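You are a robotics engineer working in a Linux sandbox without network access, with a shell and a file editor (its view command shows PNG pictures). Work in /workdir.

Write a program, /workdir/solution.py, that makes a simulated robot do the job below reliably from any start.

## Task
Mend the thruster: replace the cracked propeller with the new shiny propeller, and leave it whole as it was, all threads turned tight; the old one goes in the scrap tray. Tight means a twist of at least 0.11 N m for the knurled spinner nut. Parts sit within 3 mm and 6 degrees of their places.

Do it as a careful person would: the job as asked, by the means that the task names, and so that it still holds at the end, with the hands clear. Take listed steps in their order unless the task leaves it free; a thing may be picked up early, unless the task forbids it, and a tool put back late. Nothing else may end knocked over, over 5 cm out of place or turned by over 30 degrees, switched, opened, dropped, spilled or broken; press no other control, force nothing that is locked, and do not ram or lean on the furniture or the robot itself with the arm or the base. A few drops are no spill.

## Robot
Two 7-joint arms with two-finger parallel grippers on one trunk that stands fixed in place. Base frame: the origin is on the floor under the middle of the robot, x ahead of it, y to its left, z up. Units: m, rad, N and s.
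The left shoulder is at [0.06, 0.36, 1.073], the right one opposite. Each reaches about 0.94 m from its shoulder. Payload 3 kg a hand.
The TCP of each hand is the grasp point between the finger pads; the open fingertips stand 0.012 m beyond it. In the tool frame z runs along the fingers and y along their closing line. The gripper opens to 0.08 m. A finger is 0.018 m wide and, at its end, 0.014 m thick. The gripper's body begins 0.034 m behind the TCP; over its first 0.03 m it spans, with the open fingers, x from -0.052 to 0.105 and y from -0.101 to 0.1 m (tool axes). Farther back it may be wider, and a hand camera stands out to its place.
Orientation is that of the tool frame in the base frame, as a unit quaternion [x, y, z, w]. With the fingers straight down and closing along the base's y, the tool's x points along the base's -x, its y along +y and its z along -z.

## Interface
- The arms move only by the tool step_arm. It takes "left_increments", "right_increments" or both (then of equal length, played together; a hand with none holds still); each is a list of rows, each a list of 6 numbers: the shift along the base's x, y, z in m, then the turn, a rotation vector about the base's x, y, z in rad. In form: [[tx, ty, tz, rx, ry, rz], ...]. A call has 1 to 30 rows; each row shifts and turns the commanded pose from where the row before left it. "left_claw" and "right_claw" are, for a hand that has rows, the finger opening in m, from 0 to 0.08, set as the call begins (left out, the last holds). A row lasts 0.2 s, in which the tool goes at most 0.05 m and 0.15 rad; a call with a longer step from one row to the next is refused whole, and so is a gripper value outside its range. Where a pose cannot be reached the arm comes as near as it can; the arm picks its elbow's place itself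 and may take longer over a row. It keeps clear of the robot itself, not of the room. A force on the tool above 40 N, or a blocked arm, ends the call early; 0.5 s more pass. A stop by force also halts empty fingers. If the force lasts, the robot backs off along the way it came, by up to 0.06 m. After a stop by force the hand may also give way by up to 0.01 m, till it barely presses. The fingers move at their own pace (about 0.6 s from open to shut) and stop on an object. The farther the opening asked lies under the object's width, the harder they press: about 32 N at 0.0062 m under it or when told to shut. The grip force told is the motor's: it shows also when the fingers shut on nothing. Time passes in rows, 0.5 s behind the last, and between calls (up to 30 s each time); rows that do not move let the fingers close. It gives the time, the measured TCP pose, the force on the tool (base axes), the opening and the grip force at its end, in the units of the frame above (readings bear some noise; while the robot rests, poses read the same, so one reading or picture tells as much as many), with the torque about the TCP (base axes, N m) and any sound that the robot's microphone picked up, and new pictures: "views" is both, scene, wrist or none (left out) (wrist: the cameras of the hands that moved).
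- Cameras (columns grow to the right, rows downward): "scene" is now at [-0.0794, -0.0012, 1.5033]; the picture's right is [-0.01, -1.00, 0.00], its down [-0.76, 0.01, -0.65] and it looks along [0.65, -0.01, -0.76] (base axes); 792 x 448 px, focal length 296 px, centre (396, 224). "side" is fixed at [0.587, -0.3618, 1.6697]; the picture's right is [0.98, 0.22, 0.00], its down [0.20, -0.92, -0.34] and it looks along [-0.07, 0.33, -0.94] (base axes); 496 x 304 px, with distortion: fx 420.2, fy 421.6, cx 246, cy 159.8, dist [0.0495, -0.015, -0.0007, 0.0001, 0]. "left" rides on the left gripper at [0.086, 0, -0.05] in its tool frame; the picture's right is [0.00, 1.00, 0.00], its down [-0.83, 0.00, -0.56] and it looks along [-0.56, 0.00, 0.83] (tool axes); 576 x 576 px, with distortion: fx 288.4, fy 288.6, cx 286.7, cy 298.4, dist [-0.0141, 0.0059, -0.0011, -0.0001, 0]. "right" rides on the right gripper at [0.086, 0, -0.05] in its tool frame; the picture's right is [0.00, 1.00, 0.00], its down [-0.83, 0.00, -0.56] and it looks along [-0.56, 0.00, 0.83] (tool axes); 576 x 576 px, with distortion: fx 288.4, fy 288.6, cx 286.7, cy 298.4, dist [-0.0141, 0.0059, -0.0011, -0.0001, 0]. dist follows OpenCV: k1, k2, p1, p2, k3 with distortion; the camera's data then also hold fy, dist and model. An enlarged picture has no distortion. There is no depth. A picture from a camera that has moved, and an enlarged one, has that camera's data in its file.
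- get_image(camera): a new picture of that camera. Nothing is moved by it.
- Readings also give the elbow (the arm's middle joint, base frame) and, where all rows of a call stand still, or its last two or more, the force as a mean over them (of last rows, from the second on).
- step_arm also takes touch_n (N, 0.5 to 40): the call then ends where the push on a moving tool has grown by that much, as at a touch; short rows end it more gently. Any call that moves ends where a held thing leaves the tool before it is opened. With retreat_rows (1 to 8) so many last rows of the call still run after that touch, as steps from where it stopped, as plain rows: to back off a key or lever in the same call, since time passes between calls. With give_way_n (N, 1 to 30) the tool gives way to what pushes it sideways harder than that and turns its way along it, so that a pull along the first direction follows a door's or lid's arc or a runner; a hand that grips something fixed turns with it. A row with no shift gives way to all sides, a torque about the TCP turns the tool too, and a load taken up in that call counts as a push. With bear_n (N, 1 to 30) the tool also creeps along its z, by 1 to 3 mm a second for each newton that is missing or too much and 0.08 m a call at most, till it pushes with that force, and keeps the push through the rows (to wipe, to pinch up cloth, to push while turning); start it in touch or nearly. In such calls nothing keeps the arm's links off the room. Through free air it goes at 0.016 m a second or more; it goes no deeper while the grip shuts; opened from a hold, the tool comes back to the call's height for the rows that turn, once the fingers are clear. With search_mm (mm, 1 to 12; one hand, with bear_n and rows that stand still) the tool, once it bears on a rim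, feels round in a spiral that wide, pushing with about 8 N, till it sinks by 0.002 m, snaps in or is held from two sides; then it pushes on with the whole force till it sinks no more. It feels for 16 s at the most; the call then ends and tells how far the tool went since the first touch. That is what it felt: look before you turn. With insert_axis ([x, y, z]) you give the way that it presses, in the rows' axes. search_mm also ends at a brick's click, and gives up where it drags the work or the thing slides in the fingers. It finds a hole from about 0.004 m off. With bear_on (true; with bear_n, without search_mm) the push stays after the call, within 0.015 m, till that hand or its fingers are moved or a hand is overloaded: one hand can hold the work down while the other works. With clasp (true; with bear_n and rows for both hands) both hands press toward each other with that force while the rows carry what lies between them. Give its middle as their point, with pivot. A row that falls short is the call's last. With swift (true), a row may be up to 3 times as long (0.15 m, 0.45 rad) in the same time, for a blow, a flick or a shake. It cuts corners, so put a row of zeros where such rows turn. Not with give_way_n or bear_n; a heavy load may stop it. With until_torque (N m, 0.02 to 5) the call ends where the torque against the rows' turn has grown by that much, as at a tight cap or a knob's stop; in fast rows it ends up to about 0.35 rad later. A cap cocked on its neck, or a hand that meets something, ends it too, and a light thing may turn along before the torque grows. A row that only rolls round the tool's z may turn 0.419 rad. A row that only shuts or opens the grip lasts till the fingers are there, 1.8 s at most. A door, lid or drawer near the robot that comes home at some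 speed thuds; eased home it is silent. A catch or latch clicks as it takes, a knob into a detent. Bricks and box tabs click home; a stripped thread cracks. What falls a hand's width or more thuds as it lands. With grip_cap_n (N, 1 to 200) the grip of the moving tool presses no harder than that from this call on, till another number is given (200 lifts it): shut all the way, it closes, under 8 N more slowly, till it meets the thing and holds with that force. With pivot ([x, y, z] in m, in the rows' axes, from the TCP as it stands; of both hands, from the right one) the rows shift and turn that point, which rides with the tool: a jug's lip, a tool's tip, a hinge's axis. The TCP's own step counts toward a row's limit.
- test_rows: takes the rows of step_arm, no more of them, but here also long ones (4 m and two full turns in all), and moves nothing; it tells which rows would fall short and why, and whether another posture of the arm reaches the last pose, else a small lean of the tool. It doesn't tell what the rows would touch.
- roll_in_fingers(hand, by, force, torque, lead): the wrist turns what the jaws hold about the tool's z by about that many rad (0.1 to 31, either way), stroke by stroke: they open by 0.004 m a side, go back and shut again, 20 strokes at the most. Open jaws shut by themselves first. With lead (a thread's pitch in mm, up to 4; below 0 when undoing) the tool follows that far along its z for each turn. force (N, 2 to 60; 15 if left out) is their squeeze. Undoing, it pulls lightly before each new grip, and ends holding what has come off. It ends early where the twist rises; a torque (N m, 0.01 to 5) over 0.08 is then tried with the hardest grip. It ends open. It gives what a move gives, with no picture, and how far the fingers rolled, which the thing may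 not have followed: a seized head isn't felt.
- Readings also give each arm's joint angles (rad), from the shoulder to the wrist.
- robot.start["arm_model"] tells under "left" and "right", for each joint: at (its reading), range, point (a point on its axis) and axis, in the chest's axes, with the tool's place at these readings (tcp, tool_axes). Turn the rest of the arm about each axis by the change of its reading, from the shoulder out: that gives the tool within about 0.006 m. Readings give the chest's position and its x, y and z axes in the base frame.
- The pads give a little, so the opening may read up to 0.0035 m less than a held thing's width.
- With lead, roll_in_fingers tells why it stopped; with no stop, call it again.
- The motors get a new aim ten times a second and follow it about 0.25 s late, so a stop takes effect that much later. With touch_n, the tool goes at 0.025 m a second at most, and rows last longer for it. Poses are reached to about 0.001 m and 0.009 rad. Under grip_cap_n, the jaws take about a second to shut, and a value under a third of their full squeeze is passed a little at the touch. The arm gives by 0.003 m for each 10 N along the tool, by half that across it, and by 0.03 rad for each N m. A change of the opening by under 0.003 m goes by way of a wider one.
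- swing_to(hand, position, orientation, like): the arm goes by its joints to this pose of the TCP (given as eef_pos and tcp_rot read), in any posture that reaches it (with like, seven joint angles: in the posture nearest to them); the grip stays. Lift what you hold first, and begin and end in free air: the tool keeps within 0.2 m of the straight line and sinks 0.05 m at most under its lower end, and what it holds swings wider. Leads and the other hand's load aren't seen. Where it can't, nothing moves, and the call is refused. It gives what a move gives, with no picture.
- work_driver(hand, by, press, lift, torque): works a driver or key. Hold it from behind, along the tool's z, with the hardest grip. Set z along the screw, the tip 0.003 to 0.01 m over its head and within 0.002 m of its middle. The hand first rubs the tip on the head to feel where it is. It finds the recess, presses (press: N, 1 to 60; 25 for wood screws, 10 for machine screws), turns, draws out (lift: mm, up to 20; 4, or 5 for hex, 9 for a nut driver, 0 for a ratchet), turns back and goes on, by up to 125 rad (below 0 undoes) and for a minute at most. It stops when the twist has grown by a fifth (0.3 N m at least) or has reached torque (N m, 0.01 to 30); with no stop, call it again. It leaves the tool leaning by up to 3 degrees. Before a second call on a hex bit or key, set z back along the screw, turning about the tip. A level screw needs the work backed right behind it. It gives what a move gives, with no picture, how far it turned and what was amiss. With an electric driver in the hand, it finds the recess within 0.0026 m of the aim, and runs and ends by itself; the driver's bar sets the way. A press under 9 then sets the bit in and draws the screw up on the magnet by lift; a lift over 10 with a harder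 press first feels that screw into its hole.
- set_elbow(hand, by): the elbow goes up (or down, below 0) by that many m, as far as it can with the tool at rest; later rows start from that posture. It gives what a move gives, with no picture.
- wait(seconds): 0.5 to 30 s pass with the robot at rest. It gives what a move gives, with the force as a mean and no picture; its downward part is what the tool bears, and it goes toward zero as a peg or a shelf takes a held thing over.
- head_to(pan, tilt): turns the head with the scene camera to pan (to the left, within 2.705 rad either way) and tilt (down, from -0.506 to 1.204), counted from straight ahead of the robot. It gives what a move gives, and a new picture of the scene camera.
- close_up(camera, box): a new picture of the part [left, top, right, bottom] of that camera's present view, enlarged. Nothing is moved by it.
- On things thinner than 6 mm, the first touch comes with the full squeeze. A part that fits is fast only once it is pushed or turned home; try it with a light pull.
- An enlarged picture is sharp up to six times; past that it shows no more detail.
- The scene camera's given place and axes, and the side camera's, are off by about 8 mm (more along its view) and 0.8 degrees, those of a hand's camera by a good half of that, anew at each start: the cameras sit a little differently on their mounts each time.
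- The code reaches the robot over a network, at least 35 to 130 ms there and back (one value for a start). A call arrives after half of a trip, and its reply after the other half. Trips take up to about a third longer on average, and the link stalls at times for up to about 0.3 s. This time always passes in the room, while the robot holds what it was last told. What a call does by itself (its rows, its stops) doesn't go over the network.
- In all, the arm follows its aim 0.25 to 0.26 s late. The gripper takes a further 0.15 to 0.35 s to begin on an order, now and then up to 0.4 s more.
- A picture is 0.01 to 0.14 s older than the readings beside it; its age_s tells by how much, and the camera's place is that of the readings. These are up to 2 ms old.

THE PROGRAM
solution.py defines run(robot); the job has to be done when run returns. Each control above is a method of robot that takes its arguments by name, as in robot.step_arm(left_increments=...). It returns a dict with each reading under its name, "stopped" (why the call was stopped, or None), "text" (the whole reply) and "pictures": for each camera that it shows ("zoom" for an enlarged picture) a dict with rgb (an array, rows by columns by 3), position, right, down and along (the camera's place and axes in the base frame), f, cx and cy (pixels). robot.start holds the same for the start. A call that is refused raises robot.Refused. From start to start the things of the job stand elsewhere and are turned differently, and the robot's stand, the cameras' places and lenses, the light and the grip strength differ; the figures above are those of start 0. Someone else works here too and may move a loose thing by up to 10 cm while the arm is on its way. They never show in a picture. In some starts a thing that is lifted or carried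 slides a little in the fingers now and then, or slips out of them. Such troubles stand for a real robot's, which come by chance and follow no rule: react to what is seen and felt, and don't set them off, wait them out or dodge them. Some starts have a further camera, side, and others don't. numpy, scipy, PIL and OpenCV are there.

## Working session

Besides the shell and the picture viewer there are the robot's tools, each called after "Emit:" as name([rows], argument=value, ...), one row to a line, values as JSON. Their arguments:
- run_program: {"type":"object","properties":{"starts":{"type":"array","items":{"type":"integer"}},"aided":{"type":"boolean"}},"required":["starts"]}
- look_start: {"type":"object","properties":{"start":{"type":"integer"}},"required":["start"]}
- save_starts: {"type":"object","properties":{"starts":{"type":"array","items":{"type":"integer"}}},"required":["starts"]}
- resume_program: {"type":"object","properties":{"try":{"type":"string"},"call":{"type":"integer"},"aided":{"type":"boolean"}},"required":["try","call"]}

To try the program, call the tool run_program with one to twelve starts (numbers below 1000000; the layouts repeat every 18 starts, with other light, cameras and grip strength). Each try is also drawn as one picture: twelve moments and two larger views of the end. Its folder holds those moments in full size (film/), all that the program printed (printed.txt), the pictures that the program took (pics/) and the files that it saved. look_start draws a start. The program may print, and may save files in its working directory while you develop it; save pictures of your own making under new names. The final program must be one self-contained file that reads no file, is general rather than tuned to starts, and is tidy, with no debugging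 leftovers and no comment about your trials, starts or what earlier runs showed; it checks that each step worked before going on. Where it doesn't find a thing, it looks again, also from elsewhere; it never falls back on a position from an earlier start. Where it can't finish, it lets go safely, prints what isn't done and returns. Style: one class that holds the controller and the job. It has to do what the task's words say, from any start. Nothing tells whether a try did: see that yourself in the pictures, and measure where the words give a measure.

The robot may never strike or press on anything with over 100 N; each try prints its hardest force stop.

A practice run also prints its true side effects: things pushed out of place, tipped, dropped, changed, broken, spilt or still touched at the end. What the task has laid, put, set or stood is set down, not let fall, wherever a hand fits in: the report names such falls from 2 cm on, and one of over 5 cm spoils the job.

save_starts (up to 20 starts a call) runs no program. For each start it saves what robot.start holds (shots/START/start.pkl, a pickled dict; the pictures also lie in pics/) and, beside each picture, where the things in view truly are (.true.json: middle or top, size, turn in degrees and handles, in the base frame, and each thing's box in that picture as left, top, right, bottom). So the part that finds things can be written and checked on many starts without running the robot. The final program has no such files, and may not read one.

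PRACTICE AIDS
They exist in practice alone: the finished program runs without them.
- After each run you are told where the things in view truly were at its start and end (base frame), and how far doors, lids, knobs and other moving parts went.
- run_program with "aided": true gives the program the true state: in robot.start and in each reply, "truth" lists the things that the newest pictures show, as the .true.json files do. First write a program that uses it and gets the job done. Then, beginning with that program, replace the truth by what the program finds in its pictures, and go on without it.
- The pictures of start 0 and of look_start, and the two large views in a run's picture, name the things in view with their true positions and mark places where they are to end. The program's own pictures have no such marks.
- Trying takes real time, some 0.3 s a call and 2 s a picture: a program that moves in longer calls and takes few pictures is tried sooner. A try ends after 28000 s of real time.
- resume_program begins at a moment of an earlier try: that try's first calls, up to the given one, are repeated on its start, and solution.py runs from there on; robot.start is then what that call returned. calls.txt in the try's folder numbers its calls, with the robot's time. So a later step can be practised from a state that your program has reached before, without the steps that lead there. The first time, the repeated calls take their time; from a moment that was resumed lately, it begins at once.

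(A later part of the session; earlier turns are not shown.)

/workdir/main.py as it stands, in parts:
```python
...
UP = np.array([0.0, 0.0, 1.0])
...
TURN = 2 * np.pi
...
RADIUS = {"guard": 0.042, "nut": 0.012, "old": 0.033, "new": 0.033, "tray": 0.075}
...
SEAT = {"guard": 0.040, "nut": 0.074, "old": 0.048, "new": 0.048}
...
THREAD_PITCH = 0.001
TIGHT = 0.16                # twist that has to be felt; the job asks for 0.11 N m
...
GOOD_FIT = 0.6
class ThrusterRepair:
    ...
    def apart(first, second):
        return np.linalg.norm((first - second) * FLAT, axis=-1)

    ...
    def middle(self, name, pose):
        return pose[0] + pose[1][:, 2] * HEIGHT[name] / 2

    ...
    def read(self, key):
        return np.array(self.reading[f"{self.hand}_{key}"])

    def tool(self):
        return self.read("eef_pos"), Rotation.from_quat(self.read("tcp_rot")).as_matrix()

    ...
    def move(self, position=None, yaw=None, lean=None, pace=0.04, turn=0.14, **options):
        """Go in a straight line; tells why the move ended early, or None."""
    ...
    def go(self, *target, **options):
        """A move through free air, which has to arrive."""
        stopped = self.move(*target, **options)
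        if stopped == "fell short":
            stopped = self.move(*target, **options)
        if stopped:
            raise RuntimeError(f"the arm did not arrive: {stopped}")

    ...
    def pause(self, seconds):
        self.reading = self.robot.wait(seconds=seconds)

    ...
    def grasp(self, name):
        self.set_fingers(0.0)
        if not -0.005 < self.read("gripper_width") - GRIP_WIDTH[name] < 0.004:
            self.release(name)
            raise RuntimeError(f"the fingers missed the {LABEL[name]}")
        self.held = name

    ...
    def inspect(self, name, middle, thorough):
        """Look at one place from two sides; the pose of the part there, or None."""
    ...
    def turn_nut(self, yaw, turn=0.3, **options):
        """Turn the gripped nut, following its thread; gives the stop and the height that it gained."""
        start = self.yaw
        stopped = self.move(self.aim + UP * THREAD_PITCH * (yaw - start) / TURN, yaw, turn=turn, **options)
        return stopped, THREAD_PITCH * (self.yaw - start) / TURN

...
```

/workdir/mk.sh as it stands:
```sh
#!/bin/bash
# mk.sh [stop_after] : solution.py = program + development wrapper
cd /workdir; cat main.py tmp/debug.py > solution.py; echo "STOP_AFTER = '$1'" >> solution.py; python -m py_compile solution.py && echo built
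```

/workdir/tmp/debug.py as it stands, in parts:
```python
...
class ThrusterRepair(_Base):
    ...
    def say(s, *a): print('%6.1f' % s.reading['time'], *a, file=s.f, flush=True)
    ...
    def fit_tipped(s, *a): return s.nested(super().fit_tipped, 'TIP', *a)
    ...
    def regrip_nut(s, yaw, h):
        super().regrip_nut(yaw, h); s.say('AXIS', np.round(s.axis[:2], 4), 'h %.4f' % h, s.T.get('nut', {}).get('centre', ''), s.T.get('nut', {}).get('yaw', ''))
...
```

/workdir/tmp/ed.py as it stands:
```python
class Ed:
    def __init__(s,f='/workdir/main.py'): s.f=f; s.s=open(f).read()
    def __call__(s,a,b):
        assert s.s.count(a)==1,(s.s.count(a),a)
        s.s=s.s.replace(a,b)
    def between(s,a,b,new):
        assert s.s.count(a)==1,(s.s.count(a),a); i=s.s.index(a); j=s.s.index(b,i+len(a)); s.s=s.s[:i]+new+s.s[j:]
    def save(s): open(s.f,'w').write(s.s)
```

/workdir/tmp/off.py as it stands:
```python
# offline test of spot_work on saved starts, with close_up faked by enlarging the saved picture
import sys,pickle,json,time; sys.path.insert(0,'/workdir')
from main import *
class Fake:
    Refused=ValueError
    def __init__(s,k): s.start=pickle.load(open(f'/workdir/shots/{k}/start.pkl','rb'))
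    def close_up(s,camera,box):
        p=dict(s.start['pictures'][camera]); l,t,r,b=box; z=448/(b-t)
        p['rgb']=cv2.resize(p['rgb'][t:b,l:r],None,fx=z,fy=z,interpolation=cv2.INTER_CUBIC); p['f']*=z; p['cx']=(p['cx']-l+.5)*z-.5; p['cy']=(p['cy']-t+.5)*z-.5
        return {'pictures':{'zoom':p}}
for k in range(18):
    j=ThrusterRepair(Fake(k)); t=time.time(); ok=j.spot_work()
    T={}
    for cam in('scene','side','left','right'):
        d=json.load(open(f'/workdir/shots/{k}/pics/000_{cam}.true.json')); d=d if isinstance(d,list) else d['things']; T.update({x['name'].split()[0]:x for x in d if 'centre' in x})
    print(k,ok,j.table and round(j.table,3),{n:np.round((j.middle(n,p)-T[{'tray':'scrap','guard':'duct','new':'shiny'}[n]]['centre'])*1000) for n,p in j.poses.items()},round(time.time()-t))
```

```bash
cd /workdir; for r in 015_start0 015_start9 015_start13; do echo == $r; grep -E "(UPR|TIP|FIT)[^ ]* old" runs/$r/log.txt | cut -c1-150 | head -12; done; grep -n "torque" runs/015_start13/calls.txt | cut -c1-400 | tail -4
```

```text
== 015_start0
 184.7 FIT old [13] 0.12 [0.6373 0.0009 0.7883] tilt 0 yaw -7 err [0.6 0.7 0.3] dyaw 38 ttilt 0
 184.7 FIT old [13] 0.08 [0.6373 0.001  0.7883] tilt 0 yaw 24 err [0.5 0.7 0.3] dyaw -51 ttilt 0
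 184.7 FIT old [13] 0.20 [0.6365 0.0001 0.7883] tilt 0 yaw 43 err [-0.2 -0.1  0.3] dyaw -32 ttilt 0
 184.7 FIT old [13] 0.96 [0.6365 0.0004 0.7883] tilt 0 yaw 75 err [-0.3  0.1  0.3] dyaw -0 ttilt 0
 184.7 FIT old [13] 0.96 [0.6365 0.0004 0.7883] tilt 0 yaw 75 err [-0.3  0.1  0.3] dyaw -0 ttilt 0
 184.7 FIT old [13] 0.29 [0.6365 0.0006 0.7883] tilt 0 yaw 94 err [-0.2  0.3  0.3] dyaw 19 ttilt 0
 201.6 FIT old [14] 0.78 [0.4612 0.0124 0.8388] tilt 1 yaw 75 err [0.6 0.3 0.8] dyaw 0 ttilt 0
 221.3 UPR(0s) old [17, 18] 0.67 [0.4625 0.0144 0.7449] tilt 0 yaw 74 err [-0.4  0.2  0.9] dyaw 0 ttilt 0
 238.5 UPR(0s) old [21, 22] 0.17 [ 0.6435 -0.1346  0.7736] tilt 27 yaw 62 err [ 186.4 -150.3   28.2] dyaw -12 ttilt 0
 238.5 TIP(2s) old [21, 22] 0.23 [ 0.6292 -0.1374  0.7911] tilt 90 yaw 121 err [ 177.5 -145.    34.1] dyaw 47 ttilt 0
 246.3 UPR(0s) old [23, 24] 0.98 [ 0.7203 -0.2227  0.7406] tilt 0 yaw -43 err [ 257.4 -236.9   -3.4] dyaw 3 ttilt 0
 254.6 UPR(0s) old [25, 26] 0.17 [ 0.7701 -0.0222  0.8108] tilt 19 yaw -9 err [303.1 -36.8  66.1] dyaw 37 ttilt 0
== 015_start9
 201.7 FIT old [13] 0.90 [0.5493 0.4501 0.7885] tilt 0 yaw -0 err [-0.7  0.1  0.5] dyaw -0 ttilt 0
 201.7 FIT old [13] 0.90 [0.5493 0.4501 0.7885] tilt 0 yaw -0 err [-0.7  0.1  0.5] dyaw -0 ttilt 0
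 201.7 FIT old [13] 0.19 [0.5498 0.4496 0.7885] tilt 0 yaw 29 err [-0.2 -0.4  0.5] dyaw 29 ttilt 0
 201.7 FIT old [13] 0.19 [0.5492 0.4505 0.7885] tilt 0 yaw 70 err [-0.8  0.5  0.5] dyaw -50 ttilt 0
 201.7 FIT old [13] 0.25 [0.549  0.45   0.7885] tilt 0 yaw 89 err [-1.  -0.   0.5] dyaw -31 ttilt 0
 201.7 FIT old [13] 0.92 [0.5493 0.4501 0.7885] tilt 0 yaw 120 err [-0.7  0.1  0.5] dyaw -0 ttilt 0
 216.4 FIT old [14] 0.68 [0.3925 0.3807 0.8367] tilt 1 yaw 115 err [-1.4  0.4  0.7] dyaw -0 ttilt 0
 236.8 UPR(0s) old [17, 18] 0.69 [0.3936 0.379  0.7443] tilt 1 yaw 114 err [-0.2  0.3  0.3] dyaw 0 ttilt 0
 254.8 UPR(0s) old [21, 22] 0.24 [0.6278 0.3386 0.7909] tilt 44 yaw 92 err [241.9 -36.1  43.2] dyaw -22 ttilt 0
 254.8 TIP(2s) old [21, 22] 0.25 [0.6351 0.3277 0.7817] tilt 73 yaw 100 err [251.7 -44.5  28.5] dyaw -14 ttilt 0
 262.5 UPR(0s) old [23, 24] 0.94 [0.7043 0.4421 0.7402] tilt 0 yaw 25 err [310.3  63.4  -3.8] dyaw 31 ttilt 0
 270.7 UPR(0s) old [25, 26] 0.11 [0.651  0.5288 0.782 ] tilt 24 yaw 24 err [259.3 154.8  36.9] dyaw 30 ttilt 0
== 015_start13
 189.6 FIT old [13] 0.14 [ 0.6367 -0.0001  0.7885] tilt 0 yaw 0 err [-0.1 -0.4  0.5] dyaw 45 ttilt 0
 189.6 FIT old [13] 0.14 [0.6371 0.0002 0.7885] tilt 0 yaw 33 err [ 0.3 -0.   0.5] dyaw -42 ttilt 0
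 189.6 FIT old [13] 0.19 [ 0.6363 -0.0005  0.7885] tilt 0 yaw 42 err [-0.5 -0.7  0.5] dyaw -33 ttilt 0
 189.6 FIT old [13] 0.85 [ 0.6364 -0.0001  0.7885] tilt 0 yaw 75 err [-0.4 -0.3  0.5] dyaw -0 ttilt 0
 189.6 FIT old [13] 0.85 [ 0.6364 -0.0001  0.7885] tilt 0 yaw 75 err [-0.4 -0.3  0.5] dyaw -0 ttilt 0
 189.6 FIT old [13] 0.24 [0.6369 0.0001 0.7885] tilt 0 yaw 94 err [ 0.1 -0.2  0.5] dyaw 19 ttilt 0
 203.2 FIT old [14] 0.66 [0.4921 0.0479 0.8373] tilt 1 yaw 89 err [ 0.1 -0.   0.3] dyaw -0 ttilt 0
 223.8 UPR(0s) old [17, 18] 0.63 [0.493  0.0481 0.7454] tilt 0 yaw 88 err [ 0.1 -1.   1.4] dyaw -1 ttilt 0
 240.7 UPR(0s) old [21, 22] 0.10 [0.4427 0.1914 0.7997] tilt 74 yaw 40 err [-60.9 148.8  46.4] dyaw -49 ttilt 0
 240.7 TIP(2s) old [21, 22] 0.19 [0.4869 0.2227 0.7359] tilt 87 yaw 53 err [-15.7 182.2 -20.5] dyaw -36 ttilt 0
 250.3 UPR(0s) old [23, 24] 0.17 [ 0.7305 -0.1361  0.7762] tilt 34 yaw 71 err [ 244.8 -185.3   30. ] dyaw -18 ttilt 0
 250.3 TIP(1s) old [23, 24] 0.23 [ 0.7199 -0.1389  0.7918] tilt 88 yaw 114 err [ 238.6 -182.1   35.2] dyaw 25 ttilt 0
```

```bash
cd /workdir; python tmp/show.py 400 4 015_start0:17,18 015_start9:17,18 015_start13:17,18 015_start13:13,14 015_start0:17,18:m 015_start13:17,18:m; head -5 runs/015_start13/calls.txt | cut -c1-300
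```

```text
1 0.1 s close_up
2 0.3 s close_up
3 0.9 s close_up
4 3.0 s step_arm
5 4.7 s step_arm
```

View /workdir/tmp/sheet.png

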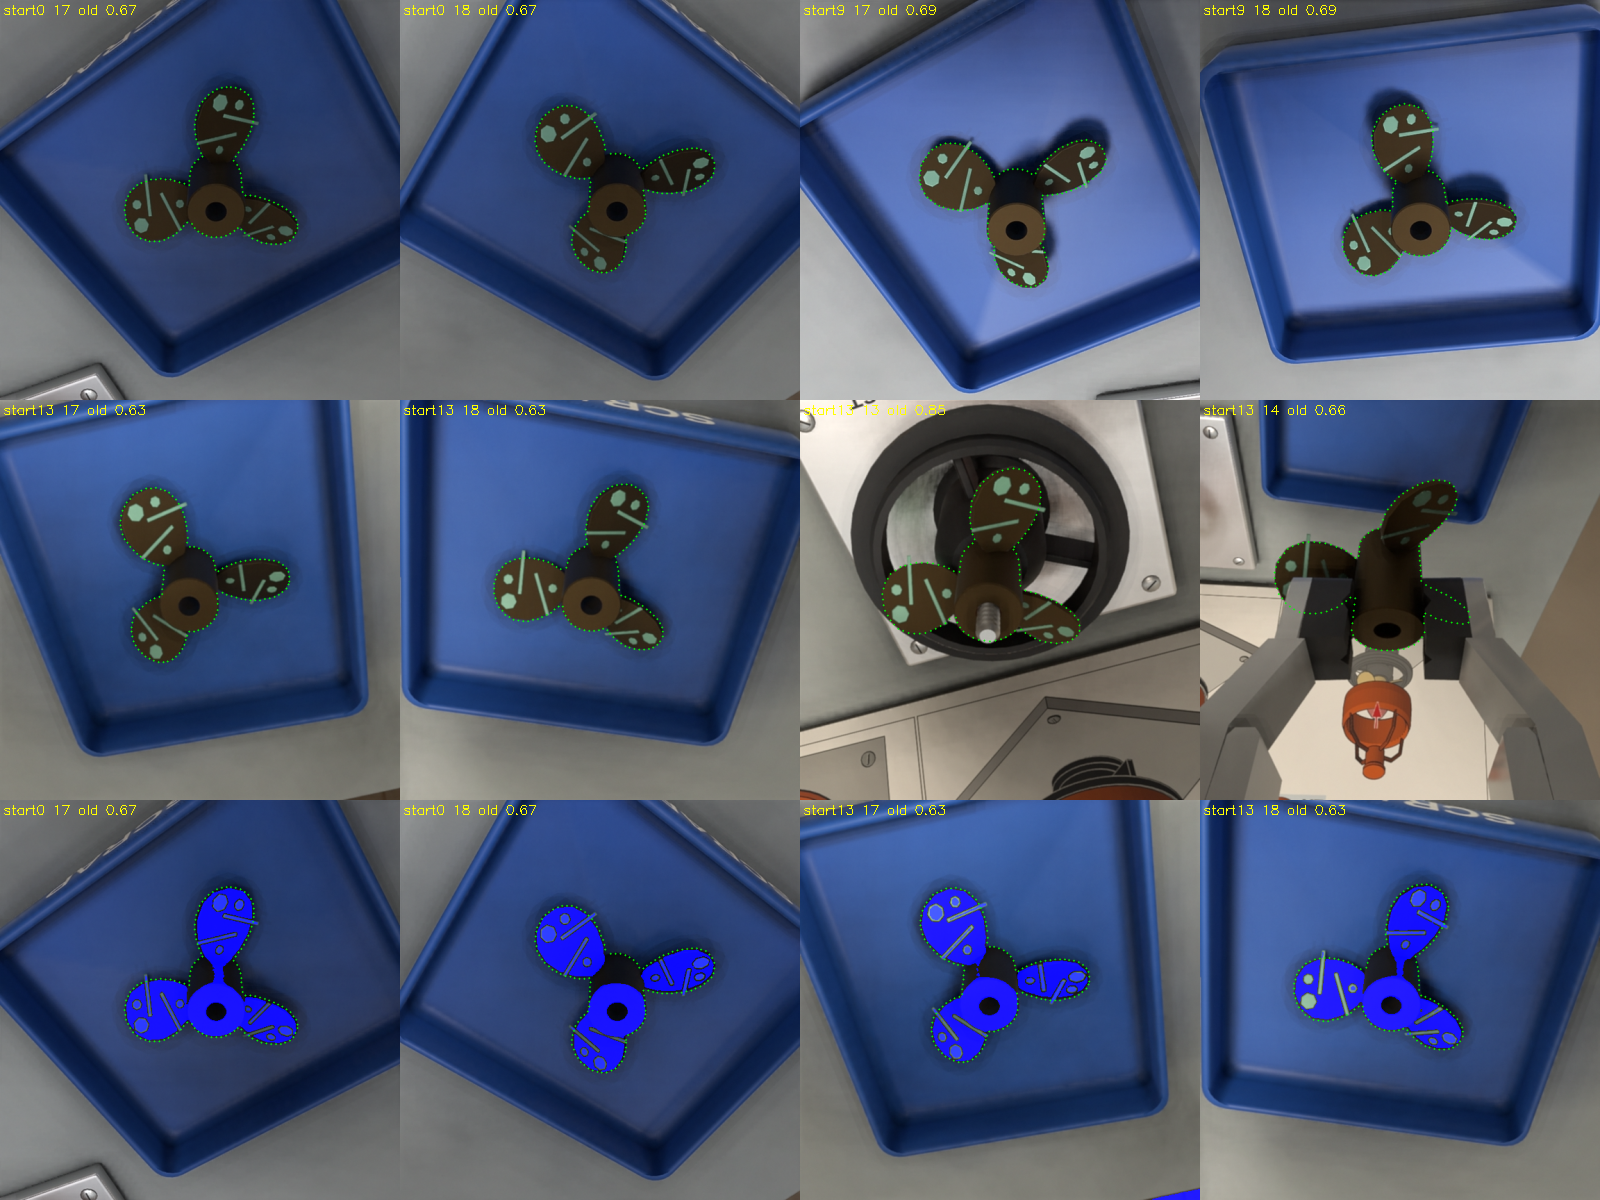

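```bash
cd /workdir; cat > tmp/e1.py <<'EOF'
import sys; sys.path.insert(0,'/workdir/tmp')
from ed import Ed
e=Ed()
e('"tray": [(205, 245, 0.45, 0.07)]','"tray": [(205, 245, 0.36, 0.07)]')
e('def inspect(self, name, middle, thorough):','def inspect(self, name, middle):')
e('''        if score < 0.85 and thorough and name != "tray":
            score, pose = max((score, pose), self.fit_tipped(name, views, middle), key=lambda result: result[0])
        if score < (GOOD_FIT if thorough else GOOD_FIT + 0.1):
            return None
''','''        if score < 0.85 and name != "tray":
            tipped_score, tipped = self.fit_tipped(name, views, middle)
            if tipped_score > score + 0.05:
                score, pose = tipped_score, tipped
        if score < GOOD_FIT - 0.1:
            return None
''')
e('self.middle(name, self.poses[name]), False)','self.middle(name, self.poses[name]))')
e('''            if name in self.poses:
                places = sorted(places, key=lambda place: self.apart(place, self.poses[name][0]) > 0.15)
            for place in places[:3]:
                pose = pose or self.inspect(name, place, True)
''','''            for place in sorted(places, key=lambda place: self.unlikely(name, place))[:3]:
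                pose = pose or self.inspect(name, place)
''')
e('''    def find(self, name):
''','''    def unlikely(self, name, place):
        """Ranks sightings: far from where the part was, or at another part, they are looked at later."""
        far = name in self.poses and self.apart(place, self.poses[name][0]) > 0.15
        return far + 2 * any(self.apart(place, pose[0]) < RADIUS[other]
                             for other, pose in self.poses.items() if other not in (name, "tray"))

    def find(self, name):
''')
e('return places[np.argsort(-density[peaks])[:6]]','return places[np.argsort(-density[peaks])[:8]]')
# guarded descent
e('''        self.go(position + UP * min(0.018, self.aim[2] - position[2]), pace=0.02)
        touched = self.move(position - UP * 0.006, pace=0.004, touch_n=3)
''','''        touched = self.move(position - UP * 0.006, pace=0.005, touch_n=3)
''')
e('''            if attempt and self.aim[2] > position[2] + 0.0018:''','''            if self.aim[2] > position[2] + 0.002:''')
e('''        for attempt in range(3):
            position = self.hold_over_shaft''','''        for _ in range(3):
            position = self.hold_over_shaft''')
e('if pose[0][2] < self.table + height + 0.0018:','if pose[0][2] < self.table + height + 0.002:')
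e('''        self.grasp("nut")
        position, axes = self.tool()
        closing''','''        self.grasp("nut")
        self.feel_axis()

    def feel_axis(self):
        """Shut on the nut, the fingers are centred on the shaft along their closing line."""
        position, axes = self.tool()
        closing''')
e('''"""Take a fresh grip on the nut, whose foot is so high over the table, and feel where the axis is."""''','''"""Take a fresh grip on the nut, whose foot is so high over the table."""''')
e('''        return stopped, THREAD_PITCH * (self.yaw - start) / TURN''','''        self.feel_axis()
        return stopped, THREAD_PITCH * (self.yaw - start) / TURN''')
e.between('''    def tighten_nut(self, yaw):''','''    # ------------------------------------------------------------------ the job''','''    def twist(self):
        """The clockwise twist that the hand puts on what it holds, as a mean of several readings."""
        readings = []
        for _ in range(4):
            self.pause(0.5)
            readings.append(-self.read("moment")[2])
        return np.mean(readings)

    def tighten_nut(self, yaw):
        """Turn on by small steps till the nut bears the twist at rest."""
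        self.regrip_nut(yaw, SEAT["nut"])
        for _ in range(8):
            self.turn_nut(self.yaw - 0.15, turn=0.015, until_torque=0.18)
            if self.twist() > TIGHT:
                return True
        return False

''')
e('TIGHT = 0.16 ','TIGHT = 0.15 ')
e.save()
d=Ed('/workdir/tmp/debug.py')
d('''    def attempt(s, step):''','''    def twist(s):
        t = super().twist(); s.say('TWIST %.3f' % t); return t
    def attempt(s, step):''')
d('''if l.startswith('heard') or 'short' in l or 'search' in l or 'felt' in l]''','''if l.startswith('heard') or 'short' in l or 'search' in l or 'felt' in l or 'sank' in l]
        if 'search_mm' in o: ex = [l[:200] for l in t if not l.startswith(('left', 'right', 'chest', 'head ', 'time', 'truth'))][:3]''')
d.save()
EOF
python tmp/e1.py && ./mk.sh && sed -i 's/^/ /' /dev/null; python tmp/off.py 2>&1 | tail -20 | cut -c1-150
```

```text
built
0 True 0.754 {'tray': array([21., 10., 14.]), 'guard': array([10.,  9., 25.]), 'new': array([21.,  3., 15.])} 1
1 True 0.754 {'tray': array([ 2.,  5., 14.]), 'guard': array([15.,  4., -3.]), 'new': array([17., -3.,  5.])} 1
2 True 0.749 {'tray': array([13., 14.,  9.]), 'guard': array([ 31.,  13., -10.]), 'new': array([25.,  7.,  1.])} 1
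3 True 0.748 {'tray': array([-18.,   2.,   8.]), 'guard': array([-22.,   1.,  12.]), 'new': array([-9.,  4.,  7.])} 1
4 True 0.735 {'tray': array([ 6.,  2., -5.]), 'guard': array([ 6.,  1., -7.]), 'new': array([-281.,  313.,   -4.])} 1
5 True 0.755 {'tray': array([-3.,  2., 15.]), 'guard': array([ 9.,  1., -2.]), 'new': array([8., 3., 6.])} 1
6 True 0.734 {'tray': array([ 15., -11.,  -6.]), 'guard': array([ 14., -12.,  -6.]), 'new': array([ 13., -10.,  -8.])} 1
7 True 0.732 {'tray': array([-1., 25., -8.]), 'guard': array([-4., 24., -8.]), 'new': array([  2.,  20., -13.])} 1
8 True 0.744 {'tray': array([-13.,  22.,   4.]), 'guard': array([  3.,  19., -16.]), 'new': array([-8., 16., -4.])} 1
9 True 0.721 {'tray': array([ 11.,  23., -19.]), 'guard': array([ 14.,  25., -20.]), 'new': array([ 23.,  36., -22.])} 1
10 True 0.749 {'tray': array([12., 13.,  9.]), 'guard': array([29., 15., -9.]), 'new': array([13., 15.,  7.])} 1
11 True 0.736 {'tray': array([-6., 13., -4.]), 'guard': array([-11.,  15.,   0.]), 'new': array([  6.,  10., -11.])} 1
12 True 0.746 {'tray': array([-2., -1.,  6.]), 'guard': array([ 12.,  -1., -11.]), 'new': array([4., 3., 3.])} 1
13 True 0.743 {'tray': array([-2.,  8.,  3.]), 'guard': array([-8.,  8.,  6.]), 'new': array([12.,  5., -6.])} 1
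14 True 0.724 {'tray': array([ 12.,   5., -16.]), 'guard': array([  9.,   6., -16.]), 'new': array([ 18.,   9., -21.])} 1
15 True 0.728 {'tray': array([  3.,  -3., -12.]), 'guard': array([ 23.,  -1., -30.]), 'new': array([ 18.,   1., -22.])} 1
16 True 0.729 {'tray': array([ -4.,   8., -11.]), 'guard': array([ 17.,   9., -35.]), 'new': array([ -9.,  13., -16.])} 1
17 True 0.742 {'tray': array([4., 2., 2.]), 'guard': array([-2.,  1.,  7.]), 'new': array([ 4., -4., -2.])} 1sed: couldn't edit /dev/null: not a regular file
```

Emit:
run_program(starts=[0,1,2,3,4,5,6,7,8,9,10,11], aided=true)

```text
start 0: the program ran to its end; ended at 927 s after 763 calls; force stops 0; side effects: none; picture: runs/016_start0/film.png
truly, at the start (base frame, m): shiny propeller middle [0.722, -0.217, 0.753], turned 78.0 degrees; knurled spinner nut middle [0.636, 0.0, 0.825], turned -45.0 degrees; duct guard middle [0.636, 0.0, 0.823], turned -45.0 degrees; cracked propeller middle [0.641, -0.004, 0.801], turned -45.0 degrees; scrap tray top [0.462, 0.014, 0.744], turned -35.0 degrees; thruster leaflet middle [0.747, 0.131, 0.873], turned -43.0 degrees; scrap tray middle [0.462, 0.014, 0.752], turned -35.0 degrees
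truly, at the end (base frame, m): shiny propeller middle [0.637, 0.006, 0.801], turned 75.0 degrees; knurled spinner nut middle [0.636, 0.0, 0.825], turned -157.0 degrees; duct guard middle [0.626, -0.138, 0.782], turned -45.0 degrees; cracked propeller middle [0.467, 0.011, 0.757], turned -45.0 degrees; scrap tray top [0.462, 0.015, 0.744], turned -35.0 degrees; thruster leaflet middle [0.747, 0.131, 0.873], turned -43.0 degrees; scrap tray middle [0.462, 0.015, 0.752], turned -35.0 degrees
Trouble: the nut does not run down its thread
Trouble: the nut slipped out of the fingers
Trouble: the nut slipped out of the fingers
Trouble: the nut slipped out of the fingers
Trouble: the nut slipped out of the fingers
Not done: screw the nut on tight; snap the guard back on

start 1: the program ran to its end; ended at 928 s after 759 calls; force stops 1, the hardest at 40 N; side effects: none; picture: runs/016_start1/film.png
truly, at the start (base frame, m): shiny propeller middle [0.716, -0.241, 0.753], turned 150.0 degrees; knurled spinner nut middle [0.566, -0.071, 0.825], turned -45.0 degrees; duct guard middle [0.566, -0.071, 0.823], turned -45.0 degrees; cracked propeller middle [0.57, -0.075, 0.801], turned -45.0 degrees; scrap tray top [0.421, -0.027, 0.744], turned -16.0 degrees; thruster leaflet middle [0.679, 0.068, 0.873], turned -46.0 degrees; scrap tray middle [0.421, -0.027, 0.752], turned -16.0 degrees
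truly, at the end (base frame, m): shiny propeller middle [0.56, -0.072, 0.801], turned -165.0 degrees; knurled spinner nut middle [0.566, -0.071, 0.825], turned 145.0 degrees; duct guard middle [0.581, -0.215, 0.782], turned -45.0 degrees; cracked propeller middle [0.426, -0.034, 0.757], turned -45.0 degrees; scrap tray top [0.421, -0.027, 0.744], turned -16.0 degrees; thruster leaflet middle [0.679, 0.068, 0.873], turned -46.0 degrees; scrap tray middle [0.421, -0.027, 0.752], turned -16.0 degrees
Trouble: the nut does not run down its thread
Trouble: the nut slipped out of the fingers
Trouble: the nut slipped out of the fingers
Trouble: the nut slipped out of the fingers
Trouble: the arm did not arrive: stopped in row 2 (right hand): the force on the tool passed its limit at 40 N (the readings are from after the stop); the commanded pose is now the measured one
Not done: screw the nut on tight; snap the guard back on

start 2: the program ran to its end; ended at 897 s after 696 calls; force stops 0; side effects: none; picture: runs/016_start2/film.png
truly, at the start (base frame, m): shiny propeller middle [0.713, -0.246, 0.753], turned 89.0 degrees; knurled spinner nut middle [0.672, -0.035, 0.825], turned -45.0 degrees; duct guard middle [0.672, -0.035, 0.823], turned -45.0 degrees; cracked propeller middle [0.676, -0.039, 0.801], turned -45.0 degrees; scrap tray top [0.525, 0.059, 0.744], turned -53.0 degrees; thruster leaflet middle [0.803, 0.078, 0.873], turned -46.0 degrees; scrap tray middle [0.525, 0.059, 0.752], turned -53.0 degrees
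truly, at the end (base frame, m): shiny propeller middle [0.673, -0.029, 0.801], turned 75.0 degrees; knurled spinner nut middle [0.672, -0.035, 0.825], turned -150.0 degrees; duct guard middle [0.547, -0.085, 0.782], turned -45.0 degrees; cracked propeller middle [0.53, 0.058, 0.757], turned -5.0 degrees; scrap tray top [0.525, 0.06, 0.744], turned -53.0 degrees; thruster leaflet middle [0.803, 0.078, 0.873], turned -46.0 degrees; scrap tray middle [0.525, 0.06, 0.752], turned -53.0 degrees
Trouble: the nut does not run down its thread
Trouble: the nut slipped out of the fingers
Trouble: the nut slipped out of the fingers
Trouble: the nut slipped out of the fingers
Trouble: the nut slipped out of the fingers
Not done: screw the nut on tight; snap the guard back on

start 3: the program ran to its end; ended at 1001 s after 783 calls; force stops 0; side effects: none; picture: runs/016_start3/film.png
truly, at the start (base frame, m): shiny propeller middle [0.742, -0.102, 0.753], turned -133.0 degrees; knurled spinner nut middle [0.636, 0.0, 0.825], turned -45.0 degrees; duct guard middle [0.636, 0.0, 0.823], turned -45.0 degrees; cracked propeller middle [0.641, -0.004, 0.801], turned -45.0 degrees; scrap tray top [0.512, 0.104, 0.744], turned -66.0 degrees; thruster leaflet middle [0.759, 0.123, 0.873], turned -45.0 degrees; scrap tray middle [0.512, 0.104, 0.752], turned -66.0 degrees
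truly, at the end (base frame, m): shiny propeller middle [0.641, -0.004, 0.801], turned -45.0 degrees; knurled spinner nut middle [0.636, 0.0, 0.825], turned 143.0 degrees; duct guard middle [0.62, -0.132, 0.782], turned -51.0 degrees; cracked propeller middle [0.515, 0.1, 0.757], turned -41.0 degrees; scrap tray top [0.512, 0.105, 0.744], turned -66.0 degrees; thruster leaflet middle [0.759, 0.123, 0.873], turned -45.0 degrees; scrap tray middle [0.512, 0.105, 0.752], turned -66.0 degrees
Trouble: the nut does not run down its thread
Trouble: the nut slipped out of the fingers
Trouble: the nut slipped out of the fingers
Trouble: the nut slipped out of the fingers
Trouble: the nut slipped out of the fingers
Not done: screw the nut on tight; snap the guard back on

start 4: the program ran to its end; ended at 950 s after 743 calls; force stops 3, the hardest at 40 N; side effects: none; picture: runs/016_start4/film.png
truly, at the start (base frame, m): shiny propeller middle [0.687, -0.192, 0.753], turned -89.0 degrees; knurled spinner nut middle [0.672, -0.035, 0.825], turned -45.0 degrees; duct guard middle [0.672, -0.035, 0.823], turned -45.0 degrees; cracked propeller middle [0.676, -0.039, 0.801], turned -45.0 degrees; scrap tray top [0.54, 0.051, 0.744], turned -37.0 degrees; thruster leaflet middle [0.795, 0.087, 0.873], turned -45.0 degrees; scrap tray middle [0.54, 0.051, 0.752], turned -37.0 degrees
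truly, at the end (base frame, m): shiny propeller middle [0.676, -0.039, 0.801], turned -43.0 degrees; knurled spinner nut middle [0.672, -0.035, 0.825], turned -110.0 degrees; duct guard middle [0.549, -0.091, 0.782], turned -45.0 degrees; cracked propeller middle [0.545, 0.049, 0.757], turned -31.0 degrees; scrap tray top [0.54, 0.051, 0.744], turned -37.0 degrees; thruster leaflet middle [0.795, 0.087, 0.873], turned -45.0 degrees; scrap tray middle [0.54, 0.051, 0.752], turned -37.0 degrees
Trouble: the nut slipped out of the fingers
Trouble: the nut does not run down its thread
Trouble: the arm did not arrive: stopped in row 2 (right hand): the force on the tool passed its limit at 40 N (the readings are from after the stop); the commanded pose is now the measured one
Trouble: the arm did not arrive: stopped in row 2 (right hand): the force on the tool passed its limit at 40 N (the readings are from after the stop); the commanded pose is now the measured one
Trouble: the nut slipped out of the fingers
Trouble: the arm did not arrive: stopped in row 2 (right hand): the force on the tool passed its limit at 40 N (the readings are from after the stop); the commanded pose is now the measured one
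Not done: screw the nut on tight; snap the guard back on

start 5: the program ran to its end; ended at 1365 s after 1095 calls; force stops 0; side effects: none; picture: runs/016_start5/film.png
truly, at the start (base frame, m): shiny propeller middle [0.636, -0.273, 0.753], turned -148.0 degrees; knurled spinner nut middle [0.566, -0.071, 0.825], turned -45.0 degrees; duct guard middle [0.566, -0.071, 0.823], turned -45.0 degrees; cracked propeller middle [0.57, -0.075, 0.801], turned -45.0 degrees; scrap tray top [0.415, -0.046, 0.744], turned -16.0 degrees; thruster leaflet middle [0.68, 0.063, 0.873], turned -46.0 degrees; scrap tray middle [0.415, -0.046, 0.752], turned -16.0 degrees
truly, at the end (base frame, m): shiny propeller middle [0.56, -0.073, 0.801], turned -160.0 degrees; knurled spinner nut middle [0.566, -0.071, 0.825], turned -135.0 degrees; duct guard middle [0.532, -0.202, 0.782], turned -45.0 degrees; cracked propeller middle [0.417, -0.052, 0.757], turned -46.0 degrees; scrap tray top [0.415, -0.046, 0.744], turned -16.0 degrees; thruster leaflet middle [0.68, 0.063, 0.873], turned -46.0 degrees; scrap tray middle [0.415, -0.046, 0.752], turned -16.0 degrees
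Trouble: the nut slipped out of the fingers
Trouble: the cracked propeller is nowhere to be seen
Trouble: the cracked propeller is nowhere to be seen
Trouble: the cracked propeller is nowhere to be seen
Trouble: the cracked propeller is nowhere to be seen
Trouble: the nut slipped out of the fingers
Trouble: the nut does not run down its thread
Trouble: the nut slipped out of the fingers
Trouble: the nut slipped out of the fingers
Trouble: the nut slipped out of the fingers
Not done: screw the nut on tight; snap the guard back on

start 6: the program ran to its end; ended at 894 s after 724 calls; force stops 0; side effects: none; picture: runs/016_start6/film.png
truly, at the start (base frame, m): shiny propeller middle [0.582, -0.11, 0.753], turned -25.0 degrees; knurled spinner nut middle [0.636, 0.0, 0.825], turned -45.0 degrees; duct guard middle [0.636, 0.0, 0.823], turned -45.0 degrees; cracked propeller middle [0.641, -0.004, 0.801], turned -45.0 degrees; scrap tray top [0.485, 0.049, 0.744], turned -50.0 degrees; thruster leaflet middle [0.76, 0.12, 0.873], turned -46.0 degrees; scrap tray middle [0.485, 0.049, 0.752], turned -50.0 degrees
truly, at the end (base frame, m): shiny propeller middle [0.64, -0.004, 0.801], turned -45.0 degrees; knurled spinner nut middle [0.636, 0.0, 0.825], turned -159.0 degrees; duct guard middle [0.704, -0.131, 0.782], turned -45.0 degrees; cracked propeller middle [0.49, 0.045, 0.757], turned -24.0 degrees; scrap tray top [0.485, 0.049, 0.744], turned -50.0 degrees; thruster leaflet middle [0.76, 0.12, 0.873], turned -46.0 degrees; scrap tray middle [0.485, 0.049, 0.752], turned -50.0 degrees
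Trouble: the nut does not run down its thread
Trouble: the nut slipped out of the fingers
Trouble: the nut slipped out of the fingers
Trouble: the nut slipped out of the fingers
Trouble: the nut slipped out of the fingers
Not done: screw the nut on tight; snap the guard back on

start 7: the program ran to its end; ended at 942 s after 709 calls; force stops 2, the hardest at 40 N; side effects: none; picture: runs/016_start7/film.png
truly, at the start (base frame, m): shiny propeller middle [0.714, -0.106, 0.753], turned 92.0 degrees; knurled spinner nut middle [0.636, 0.0, 0.825], turned -45.0 degrees; duct guard middle [0.636, 0.0, 0.823], turned -45.0 degrees; cracked propeller middle [0.641, -0.004, 0.801], turned -45.0 degrees; scrap tray top [0.5, 0.082, 0.744], turned -23.0 degrees; thruster leaflet middle [0.739, 0.138, 0.873], turned -43.0 degrees; scrap tray middle [0.5, 0.082, 0.752], turned -23.0 degrees
truly, at the end (base frame, m): shiny propeller middle [0.638, 0.006, 0.801], turned 76.0 degrees; knurled spinner nut middle [0.636, 0.0, 0.825], turned -145.0 degrees; duct guard middle [0.582, -0.124, 0.782], turned -45.0 degrees; cracked propeller middle [0.504, 0.077, 0.757], turned -46.0 degrees; scrap tray top [0.5, 0.082, 0.744], turned -23.0 degrees; thruster leaflet middle [0.739, 0.138, 0.873], turned -43.0 degrees; scrap tray middle [0.5, 0.082, 0.752], turned -23.0 degrees
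Trouble: the nut does not run down its thread
Trouble: the arm did not arrive: stopped in row 2 (right hand): the force on the tool passed its limit at 40 N (the readings are from after the stop); the commanded pose is now the measured one
Trouble: the arm did not arrive: stopped in row 2 (right hand): the force on the tool passed its limit at 40 N (the readings are from after the stop); the commanded pose is now the measured one
Trouble: the nut slipped out of the fingers
Trouble: the nut slipped out of the fingers
Not done: screw the nut on tight; snap the guard back on

start 8: the program ran to its end; ended at 47 s after 54 calls; force stops 0; side effects: none; picture: runs/016_start8/film.png
truly, at the start (base frame, m): shiny propeller middle [0.742, -0.184, 0.753], turned 114.0 degrees; knurled spinner nut middle [0.601, -0.035, 0.825], turned -45.0 degrees; duct guard middle [0.601, -0.035, 0.823], turned -45.0 degrees; cracked propeller middle [0.605, -0.039, 0.801], turned -45.0 degrees; scrap tray top [0.464, 0.023, 0.744], turned -51.0 degrees; thruster leaflet middle [0.726, 0.078, 0.873], turned -46.0 degrees; scrap tray middle [0.464, 0.023, 0.752], turned -51.0 degrees
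truly, at the end (base frame, m): shiny propeller middle [0.742, -0.184, 0.753], turned 114.0 degrees; knurled spinner nut middle [0.601, -0.035, 0.825], turned -45.0 degrees; duct guard middle [0.601, -0.035, 0.823], turned -45.0 degrees; cracked propeller middle [0.605, -0.039, 0.801], turned -45.0 degrees; scrap tray top [0.464, 0.023, 0.744], turned -51.0 degrees; thruster leaflet middle [0.726, 0.078, 0.873], turned -46.0 degrees; scrap tray middle [0.464, 0.023, 0.752], turned -51.0 degrees
Trouble: the pictures of the guard do not agree
Trouble: the arm did not arrive: fell short
Trouble: the arm did not arrive: fell short
Trouble: the arm did not arrive: fell short
Trouble: the arm did not arrive: fell short
Not done: find the thruster; take off the guard; take off the nut; put the cracked propeller in the scrap tray; fit the new propeller; screw the nut on tight; snap the guard back on

start 9: the program ran to its end; ended at 943 s after 763 calls; force stops 0; side effects: none; picture: runs/016_start9/film.png
truly, at the start (base frame, m): shiny propeller middle [0.705, 0.436, 0.753], turned -95.0 degrees; knurled spinner nut middle [0.55, 0.45, 0.825], turned 0.0 degrees; duct guard middle [0.55, 0.45, 0.823], turned 0.0 degrees; cracked propeller middle [0.556, 0.45, 0.801], turned 0.0 degrees; scrap tray top [0.395, 0.379, 0.744], turned 17.0 degrees; thruster leaflet middle [0.523, 0.62, 0.873], turned 2.0 degrees; scrap tray middle [0.395, 0.379, 0.752], turned 17.0 degrees
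truly, at the end (base frame, m): shiny propeller middle [0.556, 0.45, 0.801], turned 0.0 degrees; knurled spinner nut middle [0.55, 0.45, 0.825], turned 111.0 degrees; duct guard middle [0.627, 0.337, 0.782], turned 0.0 degrees; cracked propeller middle [0.401, 0.377, 0.757], turned -2.0 degrees; scrap tray top [0.395, 0.379, 0.744], turned 17.0 degrees; thruster leaflet middle [0.523, 0.62, 0.873], turned 2.0 degrees; scrap tray middle [0.395, 0.379, 0.752], turned 17.0 degrees
Trouble: the nut does not run down its thread
Trouble: the nut slipped out of the fingers
Trouble: the nut slipped out of the fingers
Trouble: the nut slipped out of the fingers
Trouble: the nut slipped out of the fingers
Not done: screw the nut on tight; snap the guard back on

start 10: the program ran to its end; ended at 620 s after 471 calls; force stops 0; side effects: none; picture: runs/016_start10/film.png
truly, at the start (base frame, m): shiny propeller middle [0.79, -0.147, 0.753], turned 0.0 degrees; knurled spinner nut middle [0.636, 0.0, 0.825], turned -45.0 degrees; duct guard middle [0.636, 0.0, 0.823], turned -45.0 degrees; cracked propeller middle [0.641, -0.004, 0.801], turned -45.0 degrees; scrap tray top [0.487, 0.065, 0.744], turned -55.0 degrees; thruster leaflet middle [0.768, 0.114, 0.873], turned -45.0 degrees; scrap tray middle [0.487, 0.065, 0.752], turned -55.0 degrees
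truly, at the end (base frame, m): shiny propeller middle [0.79, -0.147, 0.753], turned 0.0 degrees; knurled spinner nut middle [0.517, -0.065, 0.751], turned 176.0 degrees; duct guard middle [0.653, -0.146, 0.782], turned -45.0 degrees; cracked propeller middle [0.489, 0.062, 0.757], turned -48.0 degrees; scrap tray top [0.487, 0.065, 0.744], turned -55.0 degrees; scrap tray middle [0.487, 0.065, 0.752], turned -55.0 degrees; thruster leaflet middle [0.768, 0.114, 0.873], turned -45.0 degrees
Trouble: the cracked propeller is nowhere to be seen
Trouble: the arm did not arrive: fell short
Trouble: the arm did not arrive: fell short
Trouble: the arm did not arrive: fell short
Trouble: the arm did not arrive: fell short
Not done: put the cracked propeller in the scrap tray; fit the new propeller; screw the nut on tight; snap the guard back on

start 11: the program ran to its end; ended at 921 s after 762 calls; force stops 0; side effects: none; picture: runs/016_start11/film.png
truly, at the start (base frame, m): shiny propeller middle [0.557, -0.105, 0.753], turned 168.0 degrees; knurled spinner nut middle [0.636, 0.0, 0.825], turned -45.0 degrees; duct guard middle [0.636, 0.0, 0.823], turned -45.0 degrees; cracked propeller middle [0.641, -0.004, 0.801], turned -45.0 degrees; scrap tray top [0.477, 0.02, 0.744], turned -38.0 degrees; thruster leaflet middle [0.761, 0.121, 0.873], turned -45.0 degrees; scrap tray middle [0.477, 0.02, 0.752], turned -38.0 degrees
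truly, at the end (base frame, m): shiny propeller middle [0.631, -0.001, 0.801], turned -166.0 degrees; knurled spinner nut middle [0.636, 0.0, 0.825], turned -157.0 degrees; duct guard middle [0.69, -0.139, 0.782], turned -45.0 degrees; cracked propeller middle [0.482, 0.016, 0.757], turned -35.0 degrees; scrap tray top [0.478, 0.021, 0.744], turned -38.0 degrees; thruster leaflet middle [0.761, 0.121, 0.873], turned -45.0 degrees; scrap tray middle [0.478, 0.021, 0.752], turned -38.0 degrees
Trouble: the nut does not run down its thread
Trouble: the nut slipped out of the fingers
Trouble: the nut slipped out of the fingers
Trouble: the nut slipped out of the fingers
Trouble: the nut slipped out of the fingers
Not done: screw the nut on tight; snap the guard back on
```

```bash
cd /workdir; grep -n "FIT nut" runs/016_start0/log.txt | head -8 | cut -c1-120; grep -m1 -B8 -A26 TWIST runs/016_start0/log.txt | cut -c1-150; for s in 1 2 3 4 5 6 7 9 11; do echo $s $(grep TWIST runs/016_start$s/log.txt | head -10 | awk '{print $3}'); done
```

```text
135: 172.2 FIT nut [10] 0.90 [ 0.7528 -0.147   0.8382] tilt 3 yaw -70 err [ 0.3 -0.   1.2] dyaw -0 ttilt 0
206: 278.6 FIT nut [27] 1.00 [ 0.7534 -0.1477  0.7415] tilt 1 yaw -0 err [0.4 0.2 1.5] dyaw 0 ttilt 0
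208: 282.2 FIT nut [28] 1.00 [ 0.7533 -0.1471  0.7414] tilt 1 yaw -0 err [0.3 0.8 1.4] dyaw -0 ttilt 0
217: 292.2 FIT nut [29] 0.92 [0.6337 0.0004 0.8375] tilt 3 yaw -0 err [0.2 0.4 1.5] dyaw -0 ttilt 1
224: 299.8 FIT nut [30] 0.81 [0.636  0.0007 0.8217] tilt 4 yaw -50 err [0.4 0.2 1.7] dyaw 0 ttilt 0
291: 395.0 FIT nut [31] 1.00 [0.6366 0.0004 0.8154] tilt 0 yaw 0 err [0.6 0.4 1.4] dyaw -0 ttilt 0
324: 466.3 FIT nut [32] 1.00 [ 0.6364 -0.      0.8153] tilt 0 yaw 0 err [ 0.4 -0.   1.3] dyaw -0 ttilt 0
352: 518.9 FIT nut [33] 1.00 [0.6363 0.0002 0.8153] tilt 0 yaw 0 err [0.3 0.2 1.3] dyaw -0 ttilt 0
 395.0 FIT nut [31] 1.00 [0.6366 0.0004 0.8154] tilt 0 yaw 0 err [0.6 0.4 1.4] dyaw -0 ttilt 0
 395.9  m1 [0.636  0.0002 0.8289] y-7 F [0 0 0] M -0.01 w 0.0375   
 398.5  m10 [0.6357 0.0007 0.8277] y-144 F [0 0 0] M -0.03 w 0.0375   
 399.3  m1 [0.6358 0.0004 0.8276] y-145 F [0 1 1] M -0.01 w 0.0375   
 400.0  m1 [0.6368 0.0001 0.8286] y-145 F [1 0 0] M -0.01 w 0.0375   
 401.2  m1 [0.6367 0.0003 0.8285] y-145 F [-1  1  0] M -0.03 w 0.0221   
 401.2 AXIS [0.6364 0.0001] h 0.0740 [0.636, 0.0, 0.825] -142.0
 405.0  m10 [ 0.6361 -0.0001  0.829 ] y-153 F [0 4 0] M 0.02 w 0.0219 {'until_torque': 0.18}  
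 409.3 TWIST 0.010
 413.5  m10 [0.6365 0.0001 0.8292] y-162 F [0 1 0] M 0.11 w 0.0217 {'until_torque': 0.18}  
 417.9 TWIST -0.035
 421.6  m10 [0.6365 0.0001 0.8294] y-170 F [-2  2  1] M 0.16 w 0.0217 {'until_torque': 0.18}  
 426.0 TWIST -0.083
 428.1  m10 [0.6364 0.0001 0.8295] y-174 F [-1  1  0] M -0.04 w 0.0217 {'until_torque': 0.18} the torque grew by the amount asked; the command 
 432.4 TWIST -0.068
 433.5  m10 [0.6364 0.0001 0.8295] y-174 F [0 0 0] M -0.01 w 0.0217 {'until_torque': 0.18} the torque grew by the amount asked; the command 
 437.8 TWIST -0.035
 442.0  m10 [ 0.6363 -0.      0.83  ] y-182 F [-1  0  0] M 0.23 w 0.022 {'until_torque': 0.18}  
 446.3 TWIST -0.090
 447.3  m10 [ 0.6362 -0.      0.8301] y-183 F [ 1 -1  0] M -0.07 w 0.022 {'until_torque': 0.18} the torque grew by the amount asked; the command 
 451.7 TWIST 0.000
 452.7  m10 [ 0.6362 -0.      0.8302] y-183 F [0 0 0] M 0.0 w 0.022 {'until_torque': 0.18} the torque grew by the amount asked; the command 
 457.0 TWIST -0.033
 458.0  m1 [ 0.6362 -0.      0.8302] y-183 F [0 0 0] M -0.01 w 0.0376   
 458.9  m2 [0.6366 0.0005 0.8286] y-144 F [1 0 0] M -0.01 w 0.0376   
 459.7  m1 [0.6369 0.0003 0.8294] y-145 F [0 0 0] M 0.01 w 0.0376   
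 460.5  m1 [ 0.6367 -0.0009  0.8293] y-145 F [ 0  0 -1] M 0.03 w 0.0376   
 461.3  m1 [ 0.6356 -0.0006  0.8282] y-145 F [0 0 0] M -0.02 w 0.0376   
 462.1  m1 [0.6356 0.0004 0.8285] y-145 F [0 0 0] M 0.03 w 0.0376   
 463.2  m1 [0.6369 0.0007 0.8284] y-145 F [2 2 0] M 0.02 w 0.022   
 463.2 AXIS [0.6363 0.0001] h 0.0748 [0.636, 0.0, 0.825] -157.0
 464.1  m17 [0.6366 0.0002 0.829 ] y-146 F [0 0 2] M 0.02 w 0.022 {'until_torque': 0.1} the torque grew by the amount asked; the command 
 465.2  m1 [0.6367 0.0005 0.828 ] y-146 F [0 0 0] M 0.01 w 0.0377   
 466.3 FIT nut [32] 1.00 [ 0.6364 -0.      0.8153] tilt 0 yaw 0 err [ 0.4 -0.   1.3] dyaw -0 ttilt 0
 467.2  m1 [0.6367 0.0004 0.8281] y-146 F [0 0 0] M 0.0 w 0.0377   
1 -0.062 0.050 0.035 0.062 0.065 0.083 0.075 0.042 -0.038 -0.033
2 0.053 -0.062 0.018 0.018 -0.042 0.002 -0.075 -0.035 -0.007 -0.050
3 0.002 0.037 0.043 0.038 0.045 0.042 0.045 0.003 0.058 -0.090
4 -0.020 -0.033 -0.180 0.020 0.013 -0.025 0.008 -0.040 -0.003 -0.010
5 0.075 0.080 0.060 0.055 0.075 0.062 0.065 0.065
6 -0.050 -0.037 -0.022 -0.045 -0.013 -0.028 -0.027 -0.030 -0.070 -0.018
7 0.005 0.003 -0.045 -0.043 0.010 -0.033 -0.038 0.005 0.043 0.015
9 -0.178 -0.153 -0.037 0.040 -0.023 -0.018 -0.073 -0.100 0.020 0.033
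11 -0.060 0.003 -0.030 -0.025 -0.075 -0.038 0.058 -0.070 -0.013 -0.005
```

```bash
cd /workdir; awk '$2>392 && $2<406' runs/016_start0/calls.txt; cat > solution.py <<'EOF'
import numpy as np
def run(robot):
    f=open('log.txt','w')
    def nut(r):
        return [(t['yaw'],t['centre'][2]) for t in r.get('truth',[]) if 'nut' in t['name']]
    def say(tag,r): print(tag,'%.1f'%r['time'],'j7',r['right_joint angles'][6],'M',r['right_moment'],'F',r['right_contact_force'],'w',r['right_gripper_width'],r['right_grasp_force'],nut(r),(r['stopped'] or '')[:200],file=f,flush=True)
    say('start',robot.start)
    for k in range(14):
        r=robot.step_arm(right_increments=[[0,0,0,0,0,-0.05]]); say('step',r)
        if k in(5,9,13):
            for _ in range(3): r=robot.wait(seconds=0.5); say(' wait',r)
    print(r['text'][:1500],file=f)
    r=robot.step_arm(right_increments=[[0,0,0,0,0,0]],right_claw=0.035); say('open',r)
    for tq in (0.15,0.2):
        r=robot.roll_in_fingers(hand='right',by=1.0,torque=tq,lead=1.0); say('roll',r); print(r['text'][:500],file=f)
EOF
```

```text
282 392.8 s step_arm
283 394.0 s step_arm
284 395.0 s wait
285 395.1 s close_up
286 395.9 s step_arm
287 398.5 s step_arm
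288 399.3 s step_arm
289 400.0 s step_arm
290 401.2 s step_arm
291 405.0 s step_arm
```

Emit:
resume_program(try="016_start0", call=290, aided=true)

```text
start 0: the program ran to its end; ended at 452 s after 26 calls; force stops 0; side effects: none; picture: runs/017_start0/film.png
truly, at the start (base frame, m): shiny propeller middle [0.722, -0.217, 0.753], turned 78.0 degrees; knurled spinner nut middle [0.636, 0.0, 0.825], turned -45.0 degrees; duct guard middle [0.636, 0.0, 0.823], turned -45.0 degrees; cracked propeller middle [0.641, -0.004, 0.801], turned -45.0 degrees; scrap tray top [0.462, 0.014, 0.744], turned -35.0 degrees; thruster leaflet middle [0.747, 0.131, 0.873], turned -43.0 degrees; scrap tray middle [0.462, 0.014, 0.752], turned -35.0 degrees
truly, at the end (base frame, m): shiny propeller middle [0.638, 0.006, 0.801], turned 75.0 degrees; knurled spinner nut middle [0.636, 0.0, 0.825], turned -156.0 degrees; duct guard middle [0.626, -0.138, 0.782], turned -45.0 degrees; cracked propeller middle [0.467, 0.01, 0.757], turned -45.0 degrees; scrap tray top [0.462, 0.015, 0.744], turned -35.0 degrees; thruster leaflet middle [0.747, 0.131, 0.873], turned -43.0 degrees; scrap tray middle [0.462, 0.015, 0.752], turned -35.0 degrees
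```

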